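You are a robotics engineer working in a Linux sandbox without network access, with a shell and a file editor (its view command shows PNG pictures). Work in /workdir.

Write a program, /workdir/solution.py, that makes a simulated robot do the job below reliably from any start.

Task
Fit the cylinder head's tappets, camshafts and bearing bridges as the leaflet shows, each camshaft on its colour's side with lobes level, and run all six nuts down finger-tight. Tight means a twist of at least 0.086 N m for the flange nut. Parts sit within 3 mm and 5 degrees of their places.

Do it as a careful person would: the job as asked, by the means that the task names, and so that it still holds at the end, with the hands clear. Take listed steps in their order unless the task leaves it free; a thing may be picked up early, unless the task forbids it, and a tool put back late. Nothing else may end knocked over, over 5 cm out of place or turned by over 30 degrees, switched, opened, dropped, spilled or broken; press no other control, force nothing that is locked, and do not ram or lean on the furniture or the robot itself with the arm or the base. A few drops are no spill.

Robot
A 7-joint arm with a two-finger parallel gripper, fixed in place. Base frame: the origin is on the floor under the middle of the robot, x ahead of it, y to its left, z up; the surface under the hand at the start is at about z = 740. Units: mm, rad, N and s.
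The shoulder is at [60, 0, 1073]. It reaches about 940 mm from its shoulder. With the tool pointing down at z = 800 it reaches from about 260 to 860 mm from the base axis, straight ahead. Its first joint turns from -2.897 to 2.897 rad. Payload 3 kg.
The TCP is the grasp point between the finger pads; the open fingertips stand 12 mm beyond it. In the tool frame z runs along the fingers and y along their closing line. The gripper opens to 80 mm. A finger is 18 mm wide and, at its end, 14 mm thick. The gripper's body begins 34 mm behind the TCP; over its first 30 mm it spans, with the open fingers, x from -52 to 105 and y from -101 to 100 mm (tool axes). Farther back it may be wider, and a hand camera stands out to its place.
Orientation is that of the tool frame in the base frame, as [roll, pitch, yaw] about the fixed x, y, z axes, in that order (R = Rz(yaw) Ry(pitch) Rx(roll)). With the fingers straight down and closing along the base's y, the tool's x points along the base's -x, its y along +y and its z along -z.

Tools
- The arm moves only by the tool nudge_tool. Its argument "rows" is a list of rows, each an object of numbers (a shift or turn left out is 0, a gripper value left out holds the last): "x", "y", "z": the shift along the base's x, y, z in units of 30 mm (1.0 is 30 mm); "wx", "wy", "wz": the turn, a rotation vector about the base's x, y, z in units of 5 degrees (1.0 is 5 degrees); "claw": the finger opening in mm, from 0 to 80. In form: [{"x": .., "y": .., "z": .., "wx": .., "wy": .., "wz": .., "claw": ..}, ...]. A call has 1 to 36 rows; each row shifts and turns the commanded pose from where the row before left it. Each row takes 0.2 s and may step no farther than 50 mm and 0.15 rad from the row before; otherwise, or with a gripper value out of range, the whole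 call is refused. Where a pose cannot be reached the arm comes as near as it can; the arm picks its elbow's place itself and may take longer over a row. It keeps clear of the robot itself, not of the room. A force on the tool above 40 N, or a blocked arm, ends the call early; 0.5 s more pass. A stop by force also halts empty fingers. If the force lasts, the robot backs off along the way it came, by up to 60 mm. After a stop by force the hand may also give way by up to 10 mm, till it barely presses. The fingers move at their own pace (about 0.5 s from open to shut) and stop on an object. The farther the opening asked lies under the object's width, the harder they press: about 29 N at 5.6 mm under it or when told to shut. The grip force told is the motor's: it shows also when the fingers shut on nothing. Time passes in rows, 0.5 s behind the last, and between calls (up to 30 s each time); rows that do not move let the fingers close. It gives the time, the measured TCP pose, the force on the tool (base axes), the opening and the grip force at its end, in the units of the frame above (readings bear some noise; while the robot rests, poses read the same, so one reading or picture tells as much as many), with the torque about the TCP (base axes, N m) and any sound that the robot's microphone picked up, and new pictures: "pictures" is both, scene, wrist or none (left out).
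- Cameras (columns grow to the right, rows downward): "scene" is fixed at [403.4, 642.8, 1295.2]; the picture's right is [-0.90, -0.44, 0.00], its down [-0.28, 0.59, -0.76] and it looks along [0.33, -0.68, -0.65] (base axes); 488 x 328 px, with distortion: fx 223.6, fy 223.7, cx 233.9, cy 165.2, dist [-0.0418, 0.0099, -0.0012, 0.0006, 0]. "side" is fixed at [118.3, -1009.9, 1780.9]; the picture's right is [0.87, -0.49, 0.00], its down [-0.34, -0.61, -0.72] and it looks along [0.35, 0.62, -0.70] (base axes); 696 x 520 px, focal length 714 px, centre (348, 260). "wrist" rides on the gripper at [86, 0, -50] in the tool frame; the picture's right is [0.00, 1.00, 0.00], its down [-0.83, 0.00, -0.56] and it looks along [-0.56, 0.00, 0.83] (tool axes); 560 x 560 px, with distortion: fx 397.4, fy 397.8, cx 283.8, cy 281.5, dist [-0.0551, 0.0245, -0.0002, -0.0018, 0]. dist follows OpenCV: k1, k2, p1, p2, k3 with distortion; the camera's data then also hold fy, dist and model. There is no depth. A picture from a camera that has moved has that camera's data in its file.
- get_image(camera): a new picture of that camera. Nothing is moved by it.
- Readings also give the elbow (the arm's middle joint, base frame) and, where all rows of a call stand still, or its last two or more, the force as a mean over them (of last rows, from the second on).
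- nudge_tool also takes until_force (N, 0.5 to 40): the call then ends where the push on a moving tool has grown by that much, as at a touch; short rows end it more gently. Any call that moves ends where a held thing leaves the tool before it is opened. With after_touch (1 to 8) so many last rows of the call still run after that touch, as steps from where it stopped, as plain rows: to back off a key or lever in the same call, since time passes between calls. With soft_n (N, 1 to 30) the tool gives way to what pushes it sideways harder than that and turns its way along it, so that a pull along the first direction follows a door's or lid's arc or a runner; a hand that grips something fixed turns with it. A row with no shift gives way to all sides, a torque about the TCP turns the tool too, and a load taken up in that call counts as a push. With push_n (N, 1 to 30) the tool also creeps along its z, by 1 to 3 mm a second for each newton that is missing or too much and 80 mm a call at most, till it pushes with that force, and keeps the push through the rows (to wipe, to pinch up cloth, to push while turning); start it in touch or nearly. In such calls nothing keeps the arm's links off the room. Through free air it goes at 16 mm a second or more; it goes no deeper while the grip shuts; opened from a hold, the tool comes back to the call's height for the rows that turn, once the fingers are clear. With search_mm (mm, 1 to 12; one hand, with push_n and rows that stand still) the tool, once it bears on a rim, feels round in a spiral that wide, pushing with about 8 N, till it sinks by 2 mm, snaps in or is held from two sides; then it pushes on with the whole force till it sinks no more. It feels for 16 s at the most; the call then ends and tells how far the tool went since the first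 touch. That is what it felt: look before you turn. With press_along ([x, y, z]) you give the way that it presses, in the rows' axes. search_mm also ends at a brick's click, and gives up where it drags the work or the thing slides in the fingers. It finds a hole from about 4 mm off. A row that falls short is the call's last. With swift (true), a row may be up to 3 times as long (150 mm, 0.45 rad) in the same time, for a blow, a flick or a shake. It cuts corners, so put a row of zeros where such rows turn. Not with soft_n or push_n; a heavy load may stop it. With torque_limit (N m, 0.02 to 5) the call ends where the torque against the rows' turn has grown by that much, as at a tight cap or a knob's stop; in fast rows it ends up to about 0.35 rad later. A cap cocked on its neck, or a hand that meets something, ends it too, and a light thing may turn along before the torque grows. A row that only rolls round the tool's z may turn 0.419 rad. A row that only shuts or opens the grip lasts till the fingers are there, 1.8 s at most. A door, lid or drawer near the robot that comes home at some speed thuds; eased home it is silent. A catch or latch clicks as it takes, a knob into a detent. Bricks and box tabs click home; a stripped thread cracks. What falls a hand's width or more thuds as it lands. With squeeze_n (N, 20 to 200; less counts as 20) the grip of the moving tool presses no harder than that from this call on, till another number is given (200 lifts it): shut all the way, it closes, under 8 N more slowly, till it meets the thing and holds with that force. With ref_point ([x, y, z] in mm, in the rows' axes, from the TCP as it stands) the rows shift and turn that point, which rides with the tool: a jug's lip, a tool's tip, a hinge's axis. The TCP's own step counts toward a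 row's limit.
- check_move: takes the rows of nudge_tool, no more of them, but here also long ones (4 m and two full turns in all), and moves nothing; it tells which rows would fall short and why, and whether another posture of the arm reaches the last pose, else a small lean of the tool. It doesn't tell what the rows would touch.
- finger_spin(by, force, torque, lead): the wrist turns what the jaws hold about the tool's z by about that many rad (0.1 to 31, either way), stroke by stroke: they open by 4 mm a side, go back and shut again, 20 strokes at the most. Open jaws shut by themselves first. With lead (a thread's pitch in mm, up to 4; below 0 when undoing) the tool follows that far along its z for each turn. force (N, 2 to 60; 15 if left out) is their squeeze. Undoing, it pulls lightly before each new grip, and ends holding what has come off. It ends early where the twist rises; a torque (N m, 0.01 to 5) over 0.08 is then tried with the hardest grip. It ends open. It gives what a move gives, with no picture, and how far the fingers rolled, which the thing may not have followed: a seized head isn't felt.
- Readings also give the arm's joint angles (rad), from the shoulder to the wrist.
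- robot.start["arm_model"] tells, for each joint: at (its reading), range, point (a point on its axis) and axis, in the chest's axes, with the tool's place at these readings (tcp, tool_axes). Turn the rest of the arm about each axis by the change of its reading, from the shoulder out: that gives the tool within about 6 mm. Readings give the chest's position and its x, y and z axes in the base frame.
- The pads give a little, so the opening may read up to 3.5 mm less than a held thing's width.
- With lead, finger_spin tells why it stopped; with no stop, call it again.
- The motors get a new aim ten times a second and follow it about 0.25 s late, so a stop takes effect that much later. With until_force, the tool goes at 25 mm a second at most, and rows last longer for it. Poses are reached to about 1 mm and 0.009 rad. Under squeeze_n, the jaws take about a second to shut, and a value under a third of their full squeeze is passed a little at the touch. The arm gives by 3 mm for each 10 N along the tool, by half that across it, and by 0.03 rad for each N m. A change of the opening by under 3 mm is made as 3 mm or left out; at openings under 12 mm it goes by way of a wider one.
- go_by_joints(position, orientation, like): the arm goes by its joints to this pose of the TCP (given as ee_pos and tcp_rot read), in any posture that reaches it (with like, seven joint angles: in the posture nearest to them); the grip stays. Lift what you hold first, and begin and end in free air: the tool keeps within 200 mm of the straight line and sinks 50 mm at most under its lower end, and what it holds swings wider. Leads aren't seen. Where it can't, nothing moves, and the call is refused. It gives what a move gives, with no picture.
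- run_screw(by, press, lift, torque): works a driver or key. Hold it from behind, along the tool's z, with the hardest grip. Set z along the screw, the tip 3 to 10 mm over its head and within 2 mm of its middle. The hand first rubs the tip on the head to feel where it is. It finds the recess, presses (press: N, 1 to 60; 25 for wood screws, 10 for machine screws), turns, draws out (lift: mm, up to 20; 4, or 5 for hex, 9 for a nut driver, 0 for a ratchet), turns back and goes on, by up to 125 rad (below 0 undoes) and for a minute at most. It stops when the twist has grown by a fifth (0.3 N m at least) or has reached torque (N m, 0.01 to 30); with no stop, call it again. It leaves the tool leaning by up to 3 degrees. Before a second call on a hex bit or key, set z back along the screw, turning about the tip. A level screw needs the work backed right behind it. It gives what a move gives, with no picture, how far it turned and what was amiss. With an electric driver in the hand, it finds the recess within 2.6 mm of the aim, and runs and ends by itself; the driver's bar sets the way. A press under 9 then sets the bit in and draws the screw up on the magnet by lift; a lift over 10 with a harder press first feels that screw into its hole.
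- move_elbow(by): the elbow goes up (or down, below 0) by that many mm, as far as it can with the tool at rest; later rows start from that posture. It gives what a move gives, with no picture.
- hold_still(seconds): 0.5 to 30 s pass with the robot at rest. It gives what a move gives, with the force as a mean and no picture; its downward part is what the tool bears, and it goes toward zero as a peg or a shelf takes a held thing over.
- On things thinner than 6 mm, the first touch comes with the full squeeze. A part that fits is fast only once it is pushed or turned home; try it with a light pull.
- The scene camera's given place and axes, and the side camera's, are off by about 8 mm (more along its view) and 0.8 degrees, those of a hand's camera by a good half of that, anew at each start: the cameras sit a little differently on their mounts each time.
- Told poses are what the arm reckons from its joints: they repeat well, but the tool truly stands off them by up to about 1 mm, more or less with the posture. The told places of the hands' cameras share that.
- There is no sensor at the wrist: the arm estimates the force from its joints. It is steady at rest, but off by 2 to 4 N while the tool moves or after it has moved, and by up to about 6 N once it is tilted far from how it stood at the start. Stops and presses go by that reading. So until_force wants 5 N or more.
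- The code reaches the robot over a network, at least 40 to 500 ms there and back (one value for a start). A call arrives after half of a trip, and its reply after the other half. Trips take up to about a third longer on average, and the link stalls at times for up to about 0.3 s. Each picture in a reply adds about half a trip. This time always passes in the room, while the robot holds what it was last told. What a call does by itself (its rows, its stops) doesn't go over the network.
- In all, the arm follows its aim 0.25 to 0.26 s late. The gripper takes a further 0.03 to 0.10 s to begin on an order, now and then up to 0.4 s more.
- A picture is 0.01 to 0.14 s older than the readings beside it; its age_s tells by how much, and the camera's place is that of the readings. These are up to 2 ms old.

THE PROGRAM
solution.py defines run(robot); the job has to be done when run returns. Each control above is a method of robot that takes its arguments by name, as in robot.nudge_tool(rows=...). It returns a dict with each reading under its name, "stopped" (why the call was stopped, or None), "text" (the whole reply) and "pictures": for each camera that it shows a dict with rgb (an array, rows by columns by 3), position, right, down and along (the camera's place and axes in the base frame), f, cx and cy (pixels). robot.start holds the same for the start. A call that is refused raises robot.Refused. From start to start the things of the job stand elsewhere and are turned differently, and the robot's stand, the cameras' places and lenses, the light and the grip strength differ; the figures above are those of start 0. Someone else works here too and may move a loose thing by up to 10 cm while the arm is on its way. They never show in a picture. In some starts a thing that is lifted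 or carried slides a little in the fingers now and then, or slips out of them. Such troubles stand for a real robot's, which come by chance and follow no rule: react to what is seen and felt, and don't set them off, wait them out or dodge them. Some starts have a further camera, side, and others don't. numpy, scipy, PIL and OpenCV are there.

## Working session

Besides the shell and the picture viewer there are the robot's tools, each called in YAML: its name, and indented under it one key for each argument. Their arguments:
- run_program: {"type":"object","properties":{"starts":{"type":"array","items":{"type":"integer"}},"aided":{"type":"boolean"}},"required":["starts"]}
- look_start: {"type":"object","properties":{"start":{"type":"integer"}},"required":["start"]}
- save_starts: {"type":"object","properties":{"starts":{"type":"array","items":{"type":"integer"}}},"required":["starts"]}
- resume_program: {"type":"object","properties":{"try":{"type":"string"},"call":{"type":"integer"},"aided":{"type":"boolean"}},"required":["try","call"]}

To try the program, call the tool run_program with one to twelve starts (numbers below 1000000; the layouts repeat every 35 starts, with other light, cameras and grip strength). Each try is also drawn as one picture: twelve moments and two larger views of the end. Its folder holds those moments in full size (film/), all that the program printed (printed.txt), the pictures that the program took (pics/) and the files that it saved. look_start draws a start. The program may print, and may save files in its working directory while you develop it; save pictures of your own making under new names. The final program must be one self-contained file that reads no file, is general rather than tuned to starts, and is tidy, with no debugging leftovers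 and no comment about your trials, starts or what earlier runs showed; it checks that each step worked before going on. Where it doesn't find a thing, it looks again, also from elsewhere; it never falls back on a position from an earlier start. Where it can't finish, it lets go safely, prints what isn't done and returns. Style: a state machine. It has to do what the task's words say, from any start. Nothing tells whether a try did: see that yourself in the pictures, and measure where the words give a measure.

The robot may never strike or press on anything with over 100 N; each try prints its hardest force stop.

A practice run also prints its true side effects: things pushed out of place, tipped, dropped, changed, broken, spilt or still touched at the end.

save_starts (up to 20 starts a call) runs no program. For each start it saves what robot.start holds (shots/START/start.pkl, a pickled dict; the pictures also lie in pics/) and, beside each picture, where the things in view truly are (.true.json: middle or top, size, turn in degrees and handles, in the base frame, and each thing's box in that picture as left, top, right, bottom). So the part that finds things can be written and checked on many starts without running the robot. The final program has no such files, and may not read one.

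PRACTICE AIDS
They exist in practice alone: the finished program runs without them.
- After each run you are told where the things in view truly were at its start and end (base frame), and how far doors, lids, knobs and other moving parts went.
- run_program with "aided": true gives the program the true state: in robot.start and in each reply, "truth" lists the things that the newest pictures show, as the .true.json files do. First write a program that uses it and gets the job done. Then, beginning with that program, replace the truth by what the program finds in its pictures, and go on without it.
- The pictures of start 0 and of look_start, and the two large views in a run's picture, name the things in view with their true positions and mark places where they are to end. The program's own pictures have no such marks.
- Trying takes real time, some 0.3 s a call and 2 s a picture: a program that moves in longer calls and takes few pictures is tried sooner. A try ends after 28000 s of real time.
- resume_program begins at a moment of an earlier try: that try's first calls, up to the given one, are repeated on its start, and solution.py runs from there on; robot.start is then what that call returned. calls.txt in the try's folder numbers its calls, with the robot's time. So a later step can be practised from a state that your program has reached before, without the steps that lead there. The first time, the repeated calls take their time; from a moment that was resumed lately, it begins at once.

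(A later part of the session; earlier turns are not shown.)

View /workdir/pics/a.png

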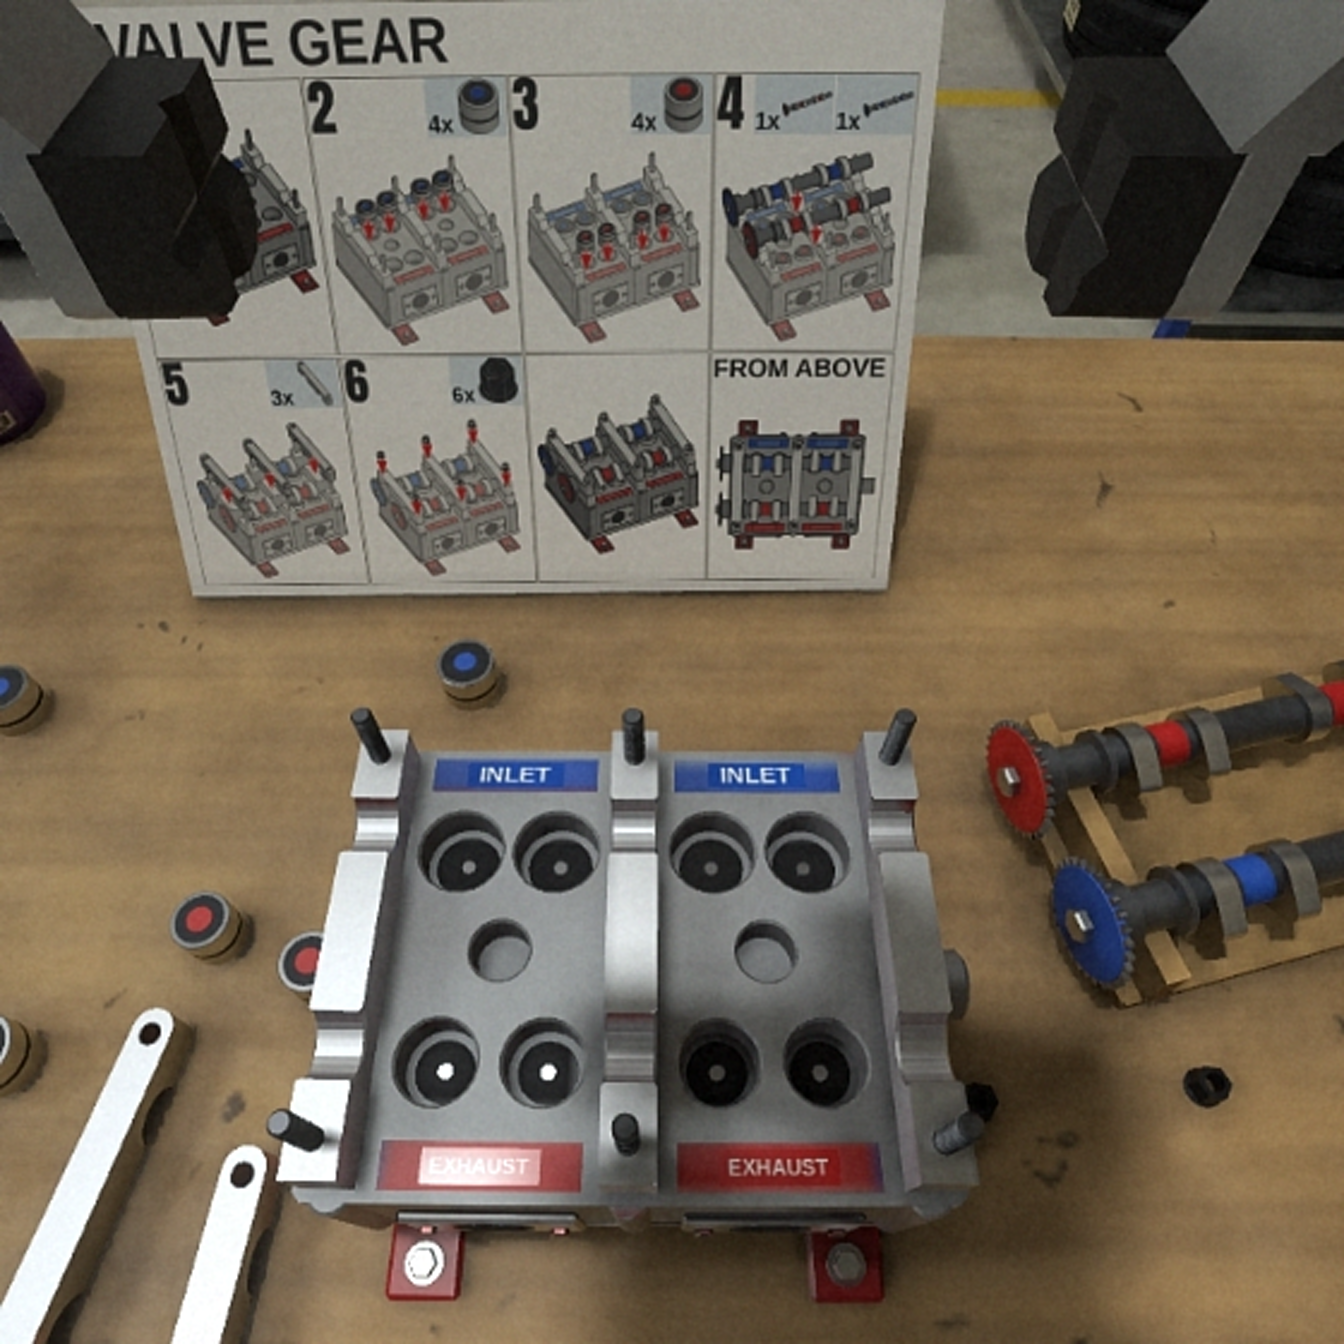

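```bash
mkdir -p /workdir/dev && cd /workdir && cat > dev/base0.py <<'EOF'
import numpy as np, pickle, time
from scipy.spatial.transform import Rotation as Rot

def down(yaw, lean=0.0):
    """tool pointing down; camera looks along direction yaw (rad); lean>0 turns the camera towards straight down"""
    return Rot.from_euler('z', yaw).as_matrix() @ Rot.from_euler('y', lean).as_matrix() @ np.diag([-1.0, 1.0, -1.0])

class Arm:
    def __init__(s, robot):
        s.r = robot; s.last = robot.start; s.log = []
        s.p = np.array(robot.start['ee_pos'], float); s.R = Rot.from_euler('xyz', robot.start['tcp_rot']).as_matrix()
    def meas(s):
        return np.array(s.last['ee_pos'], float), Rot.from_euler('xyz', s.last['tcp_rot']).as_matrix()
    def move(s, p, R=None, claw=None, step=45.0, still=0, verbose=True, **kw):
        p = np.array(p, float); R = s.R if R is None else R
        d = p - s.p; w = Rot.from_matrix(R @ s.R.T).as_rotvec()
        n = int(max(1, np.ceil(np.linalg.norm(d) / step), np.ceil(np.linalg.norm(w) / 0.14)))
        row = dict(zip(('x', 'y', 'z', 'wx', 'wy', 'wz'), [float(v) for v in np.r_[d / n / 30, np.degrees(w) / n / 5]]))
        if claw is not None: row['claw'] = float(claw)
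        rows = [row] * n + [{'x': 0.0}] * still
        pics = kw.pop('pictures', None)
        while rows:
            k2 = dict(kw)
            if pics and len(rows) <= 36: k2['pictures'] = pics
            s.last = s.r.nudge_tool(rows=rows[:36], **k2); rows = rows[36:]
            if s.last['stopped']: break
        s.p, s.R = p, R
        pm, Rm = s.meas()
        if s.last['stopped']: s.p, s.R = pm, Rm
        if verbose:
            print('to', p.round(1), 'err', (pm - p).round(2), np.degrees(Rot.from_matrix(Rm @ R.T).as_rotvec()).round(2), 'F', s.last['force'], 'w', s.last['gripper_width'], s.last['gripper_force'], 't', s.last['time'], 'stop', s.last['stopped'], 'q', s.last['joint angles'])
        return s.last
    def shot(s, tag=''):
        r = s.r.get_image(camera='wrist')
        s.log.append(dict(tag=tag, pic=r['pictures']['wrist'], p=s.meas()[0], R=s.meas()[1], w=s.last['gripper_width']))
        return r
    def save(s, name='log.pkl'):
        pickle.dump(s.log, open(name, 'wb'))
EOF
cat dev/base0.py > solution.py; cat >> solution.py <<'EOF'

def run(robot):
    a = Arm(robot)
    H = np.array([575., -96., 840.])
    print(robot.start['arm_model'])
    def view(target, yaw, lean, dist, tag):
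        R = down(np.radians(yaw), np.radians(lean))
        cam = np.array(target) - R @ np.array([-0.5625, 0, 0.8268]) * dist
        p = cam - R @ np.array([86., 0, -50])
        a.move(p, R, still=1)
        r = a.shot(tag)
        return r
    r = view(H, 0, 34, 330, 'top'); print(r['text']); print(r.keys())
    view(H, 0, 34, 260, 'top2')
    view(H, 0, 0, 300, 'h0')
    view(H, 45, 0, 300, 'h45')
    view(H, 90, 0, 300, 'h90')
    view(H, 135, 0, 300, 'h135')
    view(H, 180, 0, 300, 'h180')
    view(H, 90, 25, 280, 'h90b')
    view(H, 0, 15, 260, 'h0b')
    view(H, -45, 0, 300, 'h-45')
    view(H, -90, 0, 300, 'h-90')
    view(H, -90, 25, 280, 'h-90b')
    view(H + [0, 50, 0], 0, 25, 200, 'hl')
    view(H + [0, -50, 0], 0, 25, 200, 'hr')
    view(H, 0, 0, 350, 'up')
    view([880, -200, 880], 0, -25, 280, 'leafR')
    view([880, -30, 880], 0, -25, 280, 'leafL')
    a.move([560, -380, 1050], down(0))
    C = np.array([670., -406, 781])
    view(C, 14, 34, 280, 'camtop')
    view(C, 14, 0, 260, 'cam0')
    view(C, 104, 0, 260, 'cam90')
    view(C + [-20, 70, 0], 14, 30, 180, 'camL')
    view(C + [20, -70, 0], 14, 30, 180, 'camR')
    view(C, -76, 0, 300, 'cam-90')
    view([543, -354, 746], 0, 0, 150, 'nut')
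    view([543, -354, 746], 0, 34, 170, 'nut2')
    view([480, -330, 746], 0, 34, 330, 'nuts')
    a.move([450, -300, 1050], down(0))
    a.move([500, 250, 1050], down(0))
    view([560, 200, 760], 0, 34, 400, 'parts')
    view([462, 289, 755], 90, 0, 200, 'bridge')
    view([462, 289, 755], 90, 34, 200, 'bridge2')
    view([599, 253, 760], 0, 0, 170, 'tap')
    a.move([500, 250, 1050], down(0))
    a.save()
EOF
```

```text
(no output)
```

run_program:
  starts: [13]

```text
start 13: the program ran to its end; ended at 84 s after 64 calls; force stops 0; side effects: none; picture: runs/004_start13/film.png
truly, at the start (base frame, mm): blue inlet camshaft middle [634.0, -415.0, 781.0], turned -76.0 degrees; wide bucket tappet middle [498.0, 226.0, 753.0], turned -74.0 degrees; wide bucket tappet middle [552.0, 190.0, 753.0], turned -89.0 degrees; wide bucket tappet middle [739.0, 252.0, 753.0], turned -63.0 degrees; wide bucket tappet middle [757.0, -3.0, 753.0], turned -90.0 degrees; red exhaust camshaft middle [705.0, -397.0, 781.0], turned -76.0 degrees; narrow bucket tappet middle [599.0, 253.0, 753.0], turned -66.0 degrees; narrow bucket tappet middle [593.0, 49.0, 753.0], turned -115.0 degrees; narrow bucket tappet middle [644.0, 354.0, 753.0], turned -88.0 degrees; narrow bucket tappet middle [611.0, 105.0, 753.0], turned -83.0 degrees; bearing bridge middle [462.0, 289.0, 751.0], turned -92.0 degrees; bearing bridge middle [437.0, 66.0, 751.0], turned -94.0 degrees; bearing bridge middle [493.0, 128.0, 751.0], turned -101.0 degrees; flange nut middle [537.0, -249.0, 746.0], turned -71.0 degrees; flange nut middle [435.0, -289.0, 746.0], turned -68.0 degrees; flange nut middle [543.0, -354.0, 746.0], turned -66.0 degrees
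truly, at the end (base frame, mm): blue inlet camshaft middle [634.0, -415.0, 781.0], turned -76.0 degrees; wide bucket tappet middle [498.0, 226.0, 753.0], turned -74.0 degrees; wide bucket tappet middle [552.0, 190.0, 753.0], turned -89.0 degrees; wide bucket tappet middle [739.0, 252.0, 753.0], turned -63.0 degrees; wide bucket tappet middle [757.0, -3.0, 753.0], turned -90.0 degrees; red exhaust camshaft middle [705.0, -397.0, 781.0], turned -76.0 degrees; narrow bucket tappet middle [599.0, 253.0, 753.0], turned -66.0 degrees; narrow bucket tappet middle [593.0, 49.0, 753.0], turned -115.0 degrees; narrow bucket tappet middle [644.0, 354.0, 753.0], turned -88.0 degrees; narrow bucket tappet middle [611.0, 105.0, 753.0], turned -83.0 degrees; bearing bridge middle [462.0, 289.0, 751.0], turned -92.0 degrees; bearing bridge middle [437.0, 66.0, 751.0], turned -94.0 degrees; bearing bridge middle [493.0, 128.0, 751.0], turned -101.0 degrees; flange nut middle [537.0, -249.0, 746.0], turned -71.0 degrees; flange nut middle [435.0, -289.0, 746.0], turned -68.0 degrees; flange nut middle [543.0, -354.0, 746.0], turned -66.0 degrees
, 0.0, -1.0] w 80.0 0.1 t 46.2 stop None q [-0.496, 0.414, -0.237, 1.812, 0.304, 0.869, -1.084]
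to [ 684.6 -464.5  946. ] err [-40.58   3.96  20.03] [ 8.24  3.35 -3.35] F [0.9, 0.0, 0.5] w 80.0 0.0 t 49.7 stop None q [-0.695, 0.857, 0.01, 1.014, 0.072, 1.407, -2.459]
to [ 685.1 -327.2  874.2] err [-40.73   3.04  20.29] [ 1.23 -8.91 -3.68] F [0.9, 0.5, -0.4] w 80.0 0.1 t 53.3 stop None q [-0.183, 0.771, -0.358, 1.401, 0.019, 1.29, -0.663]
to [ 725.1 -467.2  874.2] err [-50.43  35.94  19.79] [ 1.35 -9.   -3.73] F [0.7, 0.1, -1.1] w 80.0 0.1 t 55.3 stop None q [-0.456, 1.285, -0.326, 0.452, 0.054, 1.682, -0.77]
to [ 650.  -325.7  979. ] err [-51.48  36.51  19.56] [-8.59 -3.41 -3.55] F [1.3, 0.9, -0.9] w 80.0 0.0 t 59.0 stop None q [0.103, 0.251, -0.599, 2.025, 0.042, 0.791, 0.888]
to [ 544.6 -354.   820. ] err [-50.93  36.5   19.78] [ 1.12 -9.15 -3.47] F [-0.2, -0.5, 0.4] w 80.0 0.1 t 62.1 stop None q [-0.429, 0.349, -0.182, 2.328, 0.452, 0.38, -0.949]
to [ 585.7 -354.   826.5] err [-51.16  36.6   19.74] [-1.18 -8.87 -3.42] F [0.7, -0.6, 0.0] w 80.0 0.1 t 64.2 stop None q [-0.166, 0.625, -0.405, 1.808, 0.023, 1.136, -0.497]
to [ 522.  -330.   986.5] err [-50.62  36.2   19.44] [-1.18 -9.1  -3.31] F [1.4, 0.2, -0.7] w 80.0 0.1 t 66.0 stop None q [-0.089, 0.183, -0.476, 1.997, -0.14, 1.36, -0.456]
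to [ 450. -300. 1050.] err [-51.   36.9  19.1] [ 1.3  -9.04 -3.45] F [1.2, 0.9, -1.1] w 80.0 0.1 t 68.0 stop None q [-0.155, -0.476, -0.515, 2.534, -0.15, 0.916, -0.49]
to [ 500.  250. 1050.] err [-51.6  37.   19.8] [ 1.   -9.03 -3.59] F [0.5, 0.1, -0.4] w 80.0 0.1 t 71.4 stop None q [0.222, -0.281, 0.421, 2.395, 0.04, 0.869, 0.675]
to [ 601.7  200.  1070.5] err [-51.94  36.1   20.04] [-0.83 -9.11 -3.51] F [0.9, -0.4, -0.9] w 80.0 0.1 t 73.2 stop None q [0.129, 0.236, 0.283, 1.684, 0.124, 1.623, 0.463]
to [462.  262.5 870.4] err [-51.1   35.7   19.94] [ 9.14  0.89 -3.52] F [1.7, 0.3, -0.6] w 80.0 0.0 t 76.7 stop None q [0.229, 0.052, 0.464, 2.587, 0.258, 0.428, -1.051]
to [462.  331.5 865.5] err [-51.6   36.06  19.94] [ 8.99 -1.09 -3.46] F [0.0, 1.1, -0.3] w 80.0 0.2 t 78.8 stop None q [0.51, 0.367, 0.396, 2.084, -0.436, 1.127, -0.328]
to [589.4 253.  850.6] err [-51.17  36.8   19.74] [ 1.39 -9.16 -3.67] F [-0.5, -0.4, -0.8] w 80.0 0.1 t 82.2 stop None q [0.433, 0.309, 0.105, 2.29, -0.244, 0.407, 0.815]
to [ 500.  250. 1050.] err [-51.7  36.4  20.5] [ 1.4  -9.22 -3.56] F [0.2, 1.1, -0.1] w 80.0 0.1 t 84.1 stop None q [0.463, -0.265, 0.188, 2.398, -0.044, 0.862, 0.738]
```

```bash
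cd /workdir; ls runs/004_start13 runs/004_start13/pics | head -80; cut -c1-260 runs/004_start13/printed.txt | head -50; head -20 runs/004_start13/calls.txt | cut -c1-200
```

```text
runs/004_start13:
calls.txt
film
film.png
log.pkl
pics
printed.txt
solution.py

runs/004_start13/pics:
000_scene.json
000_scene.png
000_side.json
000_side.png
000_wrist.json
000_wrist.png
002_wrist.json
002_wrist.png
004_wrist.json
004_wrist.png
007_wrist.json
007_wrist.png
009_wrist.json
009_wrist.png
011_wrist.json
011_wrist.png
014_wrist.json
014_wrist.png
016_wrist.json
016_wrist.png
019_wrist.json
019_wrist.png
021_wrist.json
021_wrist.png
024_wrist.json
024_wrist.png
026_wrist.json
026_wrist.png
028_wrist.json
028_wrist.png
031_wrist.json
031_wrist.png
033_wrist.json
033_wrist.png
035_wrist.json
035_wrist.png
038_wrist.json
038_wrist.png
040_wrist.json
040_wrist.png
044_wrist.json
044_wrist.png
046_wrist.json
046_wrist.png
049_wrist.json
049_wrist.png
051_wrist.json
051_wrist.png
054_wrist.json
054_wrist.png
056_wrist.json
056_wrist.png
059_wrist.json
059_wrist.png
061_wrist.json
061_wrist.png
063_wrist.json
063_wrist.png
069_wrist.json
069_wrist.png
071_wrist.json
071_wrist.png
074_wrist.json
074_wrist.png
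076_wrist.json
076_wrist.png
{'at': [-0.1014, -0.19007, -0.10821, 2.08131, -0.02147, 1.24931, -0.20106], 'range': [[-2.86234, 2.86234], [-1.72788, 1.72788], [-2.86234, 2.86234], [0.10472, 3.03687], [-2.86234, 2.86234], [-0.57596, 3.12414], [-3.64774, 2.07694]], 'point': [[60.0, 0.0, 0.0],
to [ 617.   -96.  1080.5] err [-0.22 -0.6  -0.26] [-0.08  0.03 -0.1 ] F [0.8, 0.7, -1.2] w 80.0 0.1 t 1.8 stop None q [-0.075, 0.461, -0.082, 1.372, -0.056, 1.897, -0.161]
taken
dict_keys(['stopped', 'text', 'taken', 'pictures'])
to [ 617.3  -96.  1010.5] err [-0.5  -0.2  -0.66] [-0.08  0.03 -0.04] F [-0.2, -0.8, -1.3] w 80.0 0.1 t 3.3 stop None q [-0.077, 0.494, -0.08, 1.501, -0.051, 1.735, -0.15]
to [ 492.2  -96.  1038. ] err [-0.65  0.   -0.24] [ 0.09 -0.   -0.03] F [1.0, 0.5, -1.6] w 80.0 0.1 t 5.4 stop None q [-0.106, -0.278, -0.11, 2.464, -0.035, 0.955, -0.192]
to [ 516.5 -154.5 1038. ] err [-0.59 -0.39  0.16] [-0.06  0.19  0.01] F [1.8, 1.8, -2.6] w 80.0 0.0 t 7.6 stop None q [-0.066, -0.162, -0.255, 2.339, -0.052, 0.963, -1.073]
to [ 575.  -178.8 1038. ] err [-0.2   0.05 -0.44] [-0.17  0.09  0.22] F [0.0, 0.8, -0.6] w 80.0 0.0 t 9.9 stop None q [-0.042, 0.028, -0.293, 2.126, 0.003, 0.99, -1.911]
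to [ 633.5 -154.5 1038. ] err [ 0.09 -0.09 -0.04] [-0.31  0.15  0.08] F [0.6, 1.0, -1.3] w 80.0 0.0 t 12.2 stop None q [-0.051, 0.173, -0.222, 1.941, 0.037, 1.033, -2.646]
to [ 657.8  -96.  1038. ] err [ 0.05 -0.1  -0.34] [ 0.02 -0.    0.  ] F [1.9, 0.1, -0.8] w 80.0 0.1 t 14.4 stop None q [-0.056, 0.202, -0.11, 1.895, 0.026, 1.045, -3.318]
to [ 575.   -84.1 1034.7] err [-0.6  -0.11 -0.72] [ 0.25 -0.08  0.03] F [1.0, 1.3, -0.9] w 80.0 0.0 t 17.9 stop None q [0.063, -0.037, -0.105, 2.239, -0.532, 0.988, -1.306]
to [ 559.5  -96.  1014.9] err [-0.4  -0.9  -0.14] [ 0.09  0.18 -0.05] F [0.0, 1.5, 0.2] w 80.0 0.1 t 21.4 stop None q [-0.005, 0.093, -0.175, 2.065, -0.031, 1.248, -0.168]
to [ 516.5  -37.5 1038. ] err [-0.39  0.49 -0.44] [ 0.23 -0.23 -0.3 ] F [1.1, 0.5, -0.8] w 80.0 0.1 t 23.6 stop None q [0.012, -0.232, -0.093, 2.419, -0.021, 0.949, 0.724]
to [ 575.   -13.2 1038. ] err [ 0.2  -0.15 -0.64] [ 0.17  0.21 -0.05] F [-0.3, -0.1, -1.3] w 80.0 0.2 t 25.9 stop None q [-0.019, -0.058, -0.009, 2.227, 0.003, 0.974, 1.543]
to [ 575.  -107.9 1034.7] err [-0.5   0.41  0.28] [-0.02 -0.08 -0.03] F [0.6, 1.5, -1.0] w 80.0 0.0 t 27.7 stop None q [-0.159, 0.054, -0.18, 2.1, 0.456, 1.182, 1.016]
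to [599.7 -46.  955.8] err [ 0.26  0.7  -0.25] [ 0.08  0.1  -0.13] F [0.6, -0.6, -0.3] w 80.0 0.0 t 31.2 stop None q [-0.023, 0.368, -0.058, 1.829, -0.01, 1.382, -0.073]
to [ 599.7 -146.   955.8] err [ 0.16 -0.2  -0.65] [ 0.08  0.21 -0.24] F [1.3, 1.5, -0.5] w 80.0 0.1 t 32.9 stop None q [-0.124, 0.415, -0.122, 1.763, -0.052, 1.395, -0.223]
to [ 464.1  -96.  1079.4] err [-0.12  0.8  -1.18] [ 0.21 -0.12 -0.32] F [-0.3, 0.5, -0.9] w 80.0 0.0 t 34.9 stop None q [-0.112, -0.41, -0.113, 2.477, -0.047, 1.073, -0.187]
to [ 738.5 -200.  1014.3] err [ 0.21  0.   -0.98] [-0.08  0.08  0.05] F [0.2, 1.1, -0.5] w 80.0 0.0 t 37.4 stop None q [-0.168, 0.372, -0.136, 1.857, 0.342, 0.518, -0.55]
to [ 738.5  -30.  1014.3] err [ 0.11  0.3  -0.98] [-0.08  0.02 -0.  ] F [1.3, 0.8, -1.5] w 80.0 0.1 t 39.3 stop None q [0.112, 0.288, -0.159, 2.0, 0.138, 0.424, -0.145]
to [ 560. -380. 1050.] err [ 0.1 -0.3 -0.2] [ 0.32 -0.12 -0.21] F [2.1, 1.5, -1.0] w 80.0 0.0 t 41.9 stop None q [-0.314, 0.278, -0.372, 1.778, 0.117, 1.108, -0.723]
to [ 711.  -395.8  971.5] err [-39.77   4.89  20.24] [ 0.91 -9.08 -3.66] F [2.6, 0.4, 0.5] w 80.0 0.1 t 44.0 stop None q [-0.377, 1.096, -0.326, 0.555, -0.016, 1.826, -0.754]
to [ 611.5 -420.6  946. ] err [-40.14   4.28  20.53] [ 3.14 -8.41 -3.49] F [1.0, 0.0, -1.0] w 80.0 0.1 t 46.2 stop None q [-0.496, 0.414, -0.237, 1.812, 0.304, 0.869, -1.084]
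to [ 684.6 -464.5  946. ] err [-40.58   3.96  20.03] [ 8.24  3.35 -3.35] F [0.9, 0.0, 0.5] w 80.0 0.0 t 49.7 stop None q [-0.695, 0.857, 0.01, 1.014, 0.072, 1.407, -2.459]
to [ 685.1 -327.2  874.2] err [-40.73   3.04  20.29] [ 1.23 -8.91 -3.68] F [0.9, 0.5, -0.4] w 80.0 0.1 t 53.3 stop None q [-0.183, 0.771, -0.358, 1.401, 0.019, 1.29, -0.663]
to [ 725.1 -467.2  874.2] err [-50.43  35.94  19.79] [ 1.35 -9.   -3.73] F [0.7, 0.1, -1.1] w 80.0 0.1 t 55.3 stop None q [-0.456, 1.285, -0.326, 0.452, 0.054, 1.682, -0.77]
to [ 650.  -325.7  979. ] err [-51.48  36.51  19.56] [-8.59 -3.41 -3.55] F [1.3, 0.9, -0.9] w 80.0 0.0 t 59.0 stop None q [0.103, 0.251, -0.599, 2.025, 0.042, 0.791, 0.888]
to [ 544.6 -354.   820. ] err [-50.93  36.5   19.78] [ 1.12 -9.15 -3.47] F [-0.2, -0.5, 0.4] w 80.0 0.1 t 62.1 stop None q [-0.429, 0.349, -0.182, 2.328, 0.452, 0.38, -0.949]
to [ 585.7 -354.   826.5] err [-51.16  36.6   19.74] [-1.18 -8.87 -3.42] F [0.7, -0.6, 0.0] w 80.0 0.1 t 64.2 stop None q [-0.166, 0.625, -0.405, 1.808, 0.023, 1.136, -0.497]
to [ 522.  -330.   986.5] err [-50.62  36.2   19.44] [-1.18 -9.1  -3.31] F [1.4, 0.2, -0.7] w 80.0 0.1 t 66.0 stop None q [-0.089, 0.183, -0.476, 1.997, -0.14, 1.36, -0.456]
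to [ 450. -300. 1050.] err [-51.   36.9  19.1] [ 1.3  -9.04 -3.45] F [1.2, 0.9, -1.1] w 80.0 0.1 t 68.0 stop None q [-0.155, -0.476, -0.515, 2.534, -0.15, 0.916, -0.49]
to [ 500.  250. 1050.] err [-51.6  37.   19.8] [ 1.   -9.03 -3.59] F [0.5, 0.1, -0.4] w 80.0 0.1 t 71.4 stop None q [0.222, -0.281, 0.421, 2.395, 0.04, 0.869, 0.675]
to [ 601.7  200.  1070.5] err [-51.94  36.1   20.04] [-0.83 -9.11 -3.51] F [0.9, -0.4, -0.9] w 80.0 0.1 t 73.2 stop None q [0.129, 0.236, 0.283, 1.684, 0.124, 1.623, 0.463]
to [462.  262.5 870.4] err [-51.1   35.7   19.94] [ 9.14  0.89 -3.52] F [1.7, 0.3, -0.6] w 80.0 0.0 t 76.7 stop None q [0.229, 0.052, 0.464, 2.587, 0.258, 0.428, -1.051]
to [462.  331.5 865.5] err [-51.6   36.06  19.94] [ 8.99 -1.09 -3.46] F [0.0, 1.1, -0.3] w 80.0 0.2 t 78.8 stop None q [0.51, 0.367, 0.396, 2.084, -0.436, 1.127, -0.328]
to [589.4 253.  850.6] err [-51.17  36.8   19.74] [ 1.39 -9.16 -3.67] F [-0.5, -0.4, -0.8] w 80.0 0.1 t 82.2 stop None q [0.433, 0.309, 0.105, 2.29, -0.244, 0.407, 0.815]
to [ 500.  250. 1050.] err [-51.7  36.4  20.5] [ 1.4  -9.22 -3.56] F [0.2, 1.1, -0.1] w 80.0 0.1 t 84.1 stop None q [0.463, -0.265, 0.188, 2.398, -0.044, 0.862, 0.738]
1 1.8 s nudge_tool
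2 1.9 s get_image
3 3.3 s nudge_tool
4 3.4 s get_image
5 5.4 s nudge_tool
6 5.5 s get_image
7 7.6 s nudge_tool
8 7.8 s get_image
9 9.9 s nudge_tool
10 10.1 s get_image
11 12.2 s nudge_tool
12 12.3 s get_image
13 14.4 s nudge_tool
14 14.6 s get_image
15 17.9 s nudge_tool
16 18.0 s get_image
17 21.4 s nudge_tool
18 21.5 s get_image
19 23.6 s nudge_tool
20 23.8 s get_image
```

```bash
cd /workdir; cat > dev/mont.py <<'EOF'
import cv2,numpy as np,pickle,sys
def mont(ims,nc,out,scale=1.0):
    ims=[cv2.resize(i,None,fx=scale,fy=scale,interpolation=cv2.INTER_CUBIC if scale>1 else cv2.INTER_AREA) for i in ims]
    while len(ims)%nc: ims.append(np.zeros_like(ims[0]))
    cv2.imwrite(out,np.vstack([np.hstack(ims[r*nc:(r+1)*nc]) for r in range(len(ims)//nc)]))
if __name__=='__main__':
    L=pickle.load(open(sys.argv[1],'rb')); tags=sys.argv[4:]
    ims=[]
    for t in tags:
        for e in L:
            if e['tag']==t:
                im=cv2.rotate(np.ascontiguousarray(e['pic']['rgb'][...,::-1]),cv2.ROTATE_180); cv2.putText(im,t,(3,15),0,0.5,(0,255,255),1); ims.append(im)
    mont(ims,int(sys.argv[2]),'pics/a.png',float(sys.argv[3]))
EOF
python3 dev/mont.py runs/004_start13/log.pkl 2 1.6 leafL leafR top2 h0b
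```

```text
(no output)
```

View /workdir/pics/a.png

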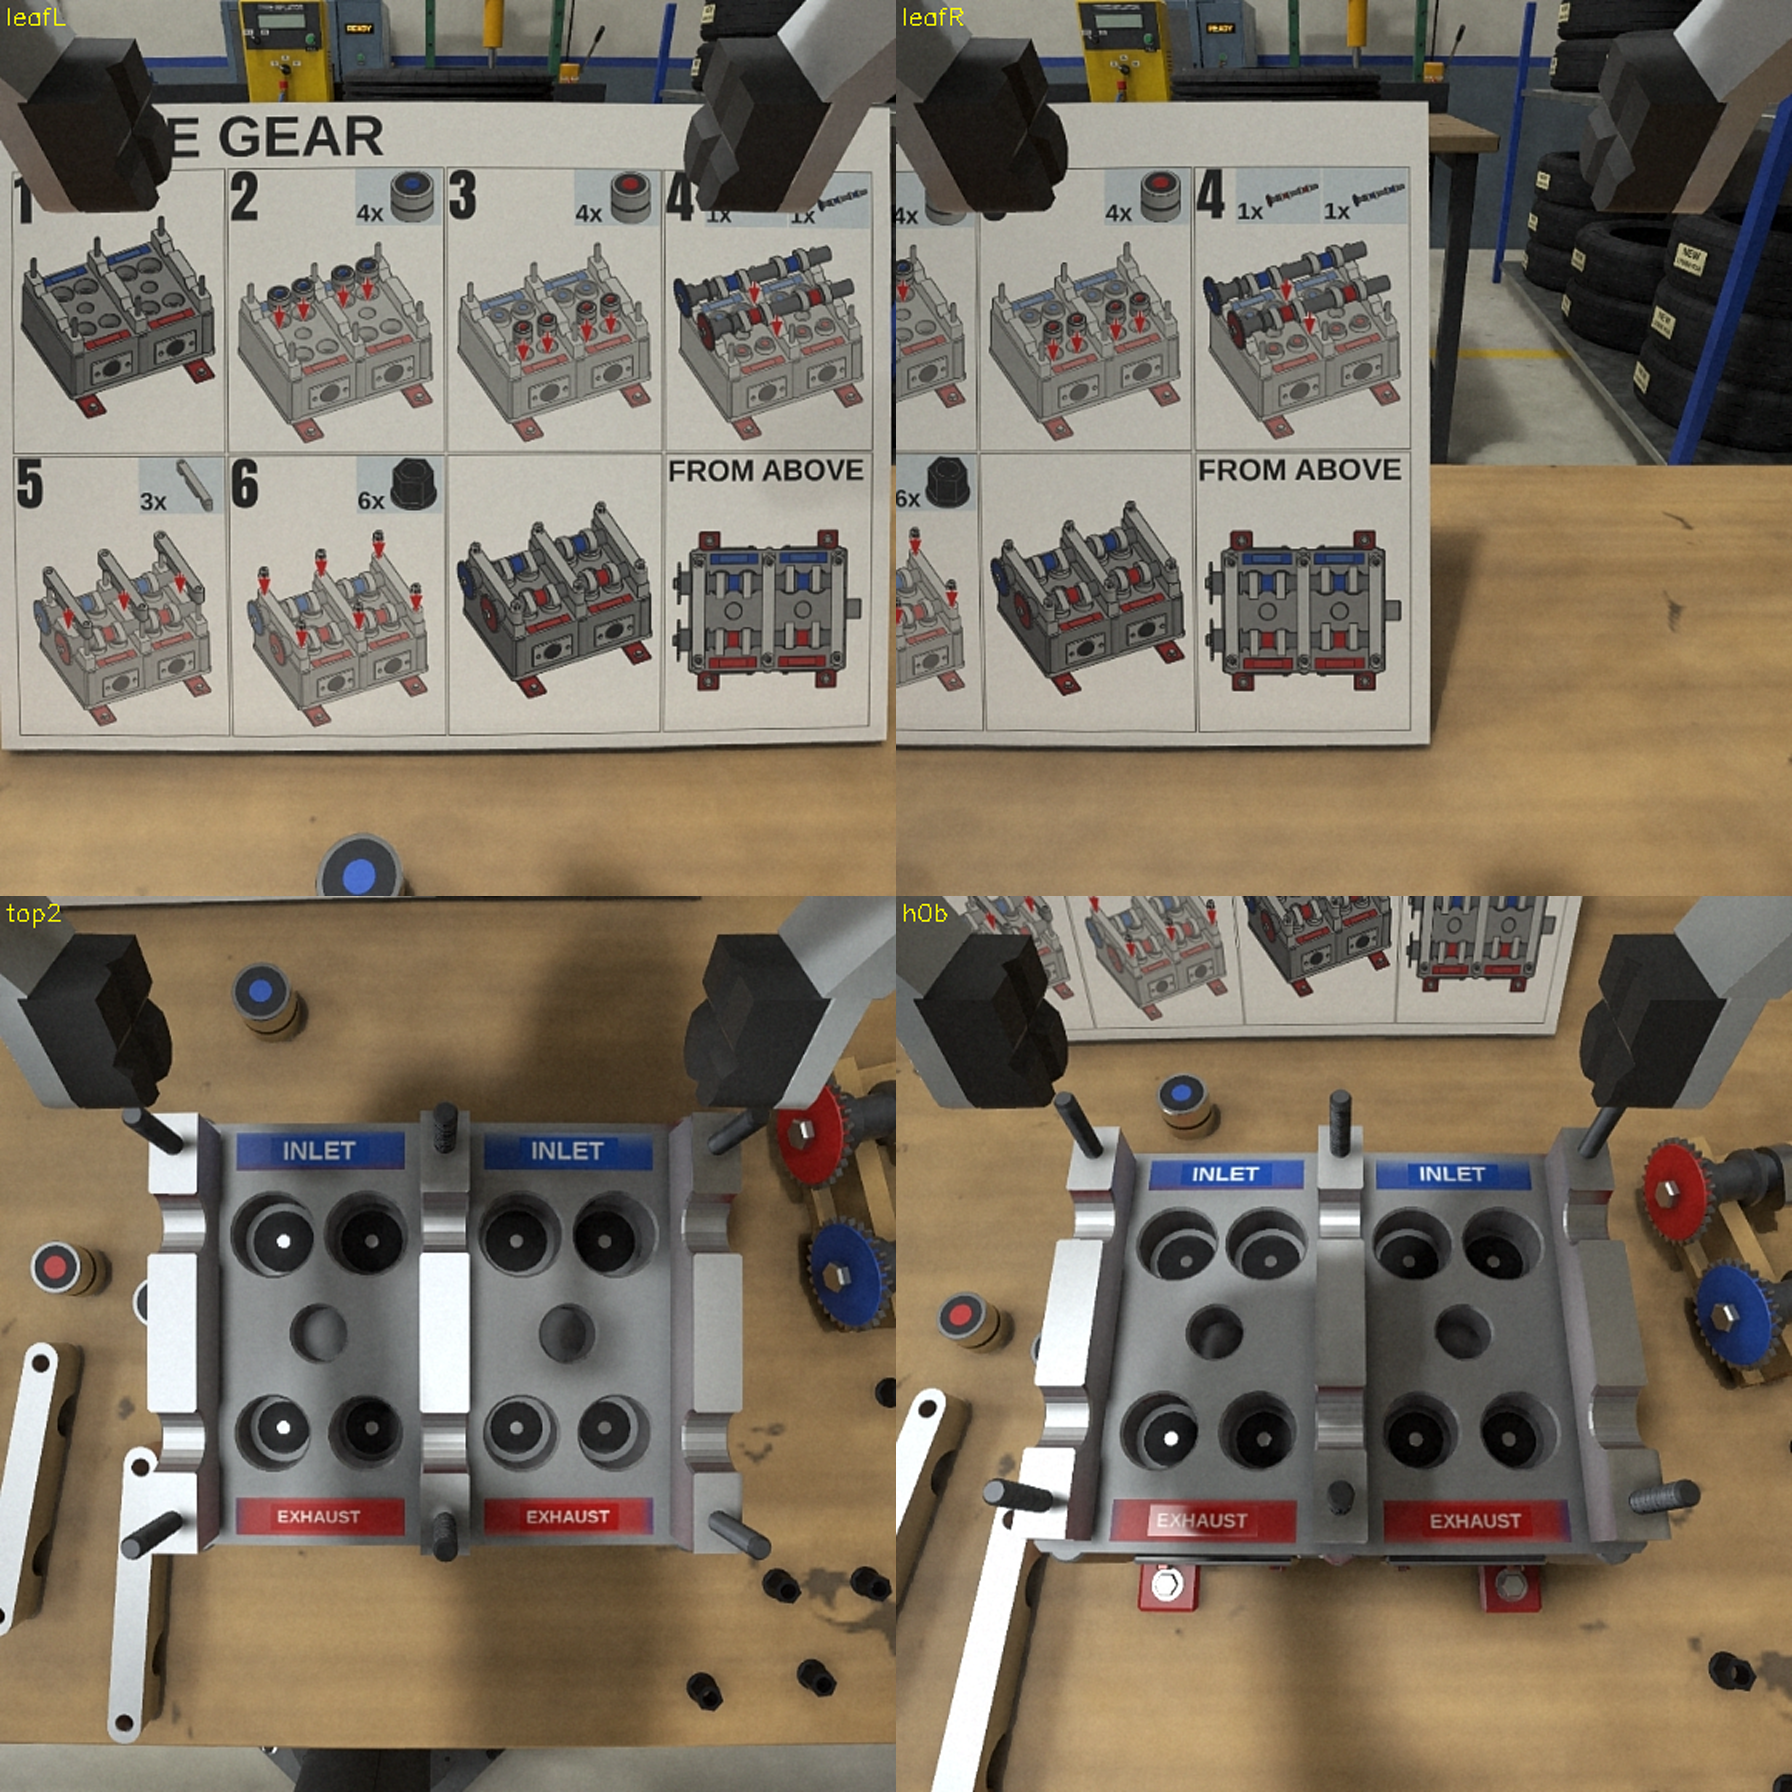

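```bash
cd /workdir; python3 dev/mont.py runs/004_start13/log.pkl 3 1.15 camtop cam0 cam90 camL camR cam-90 nut nut2 bridge
```

```text
(no output)
```

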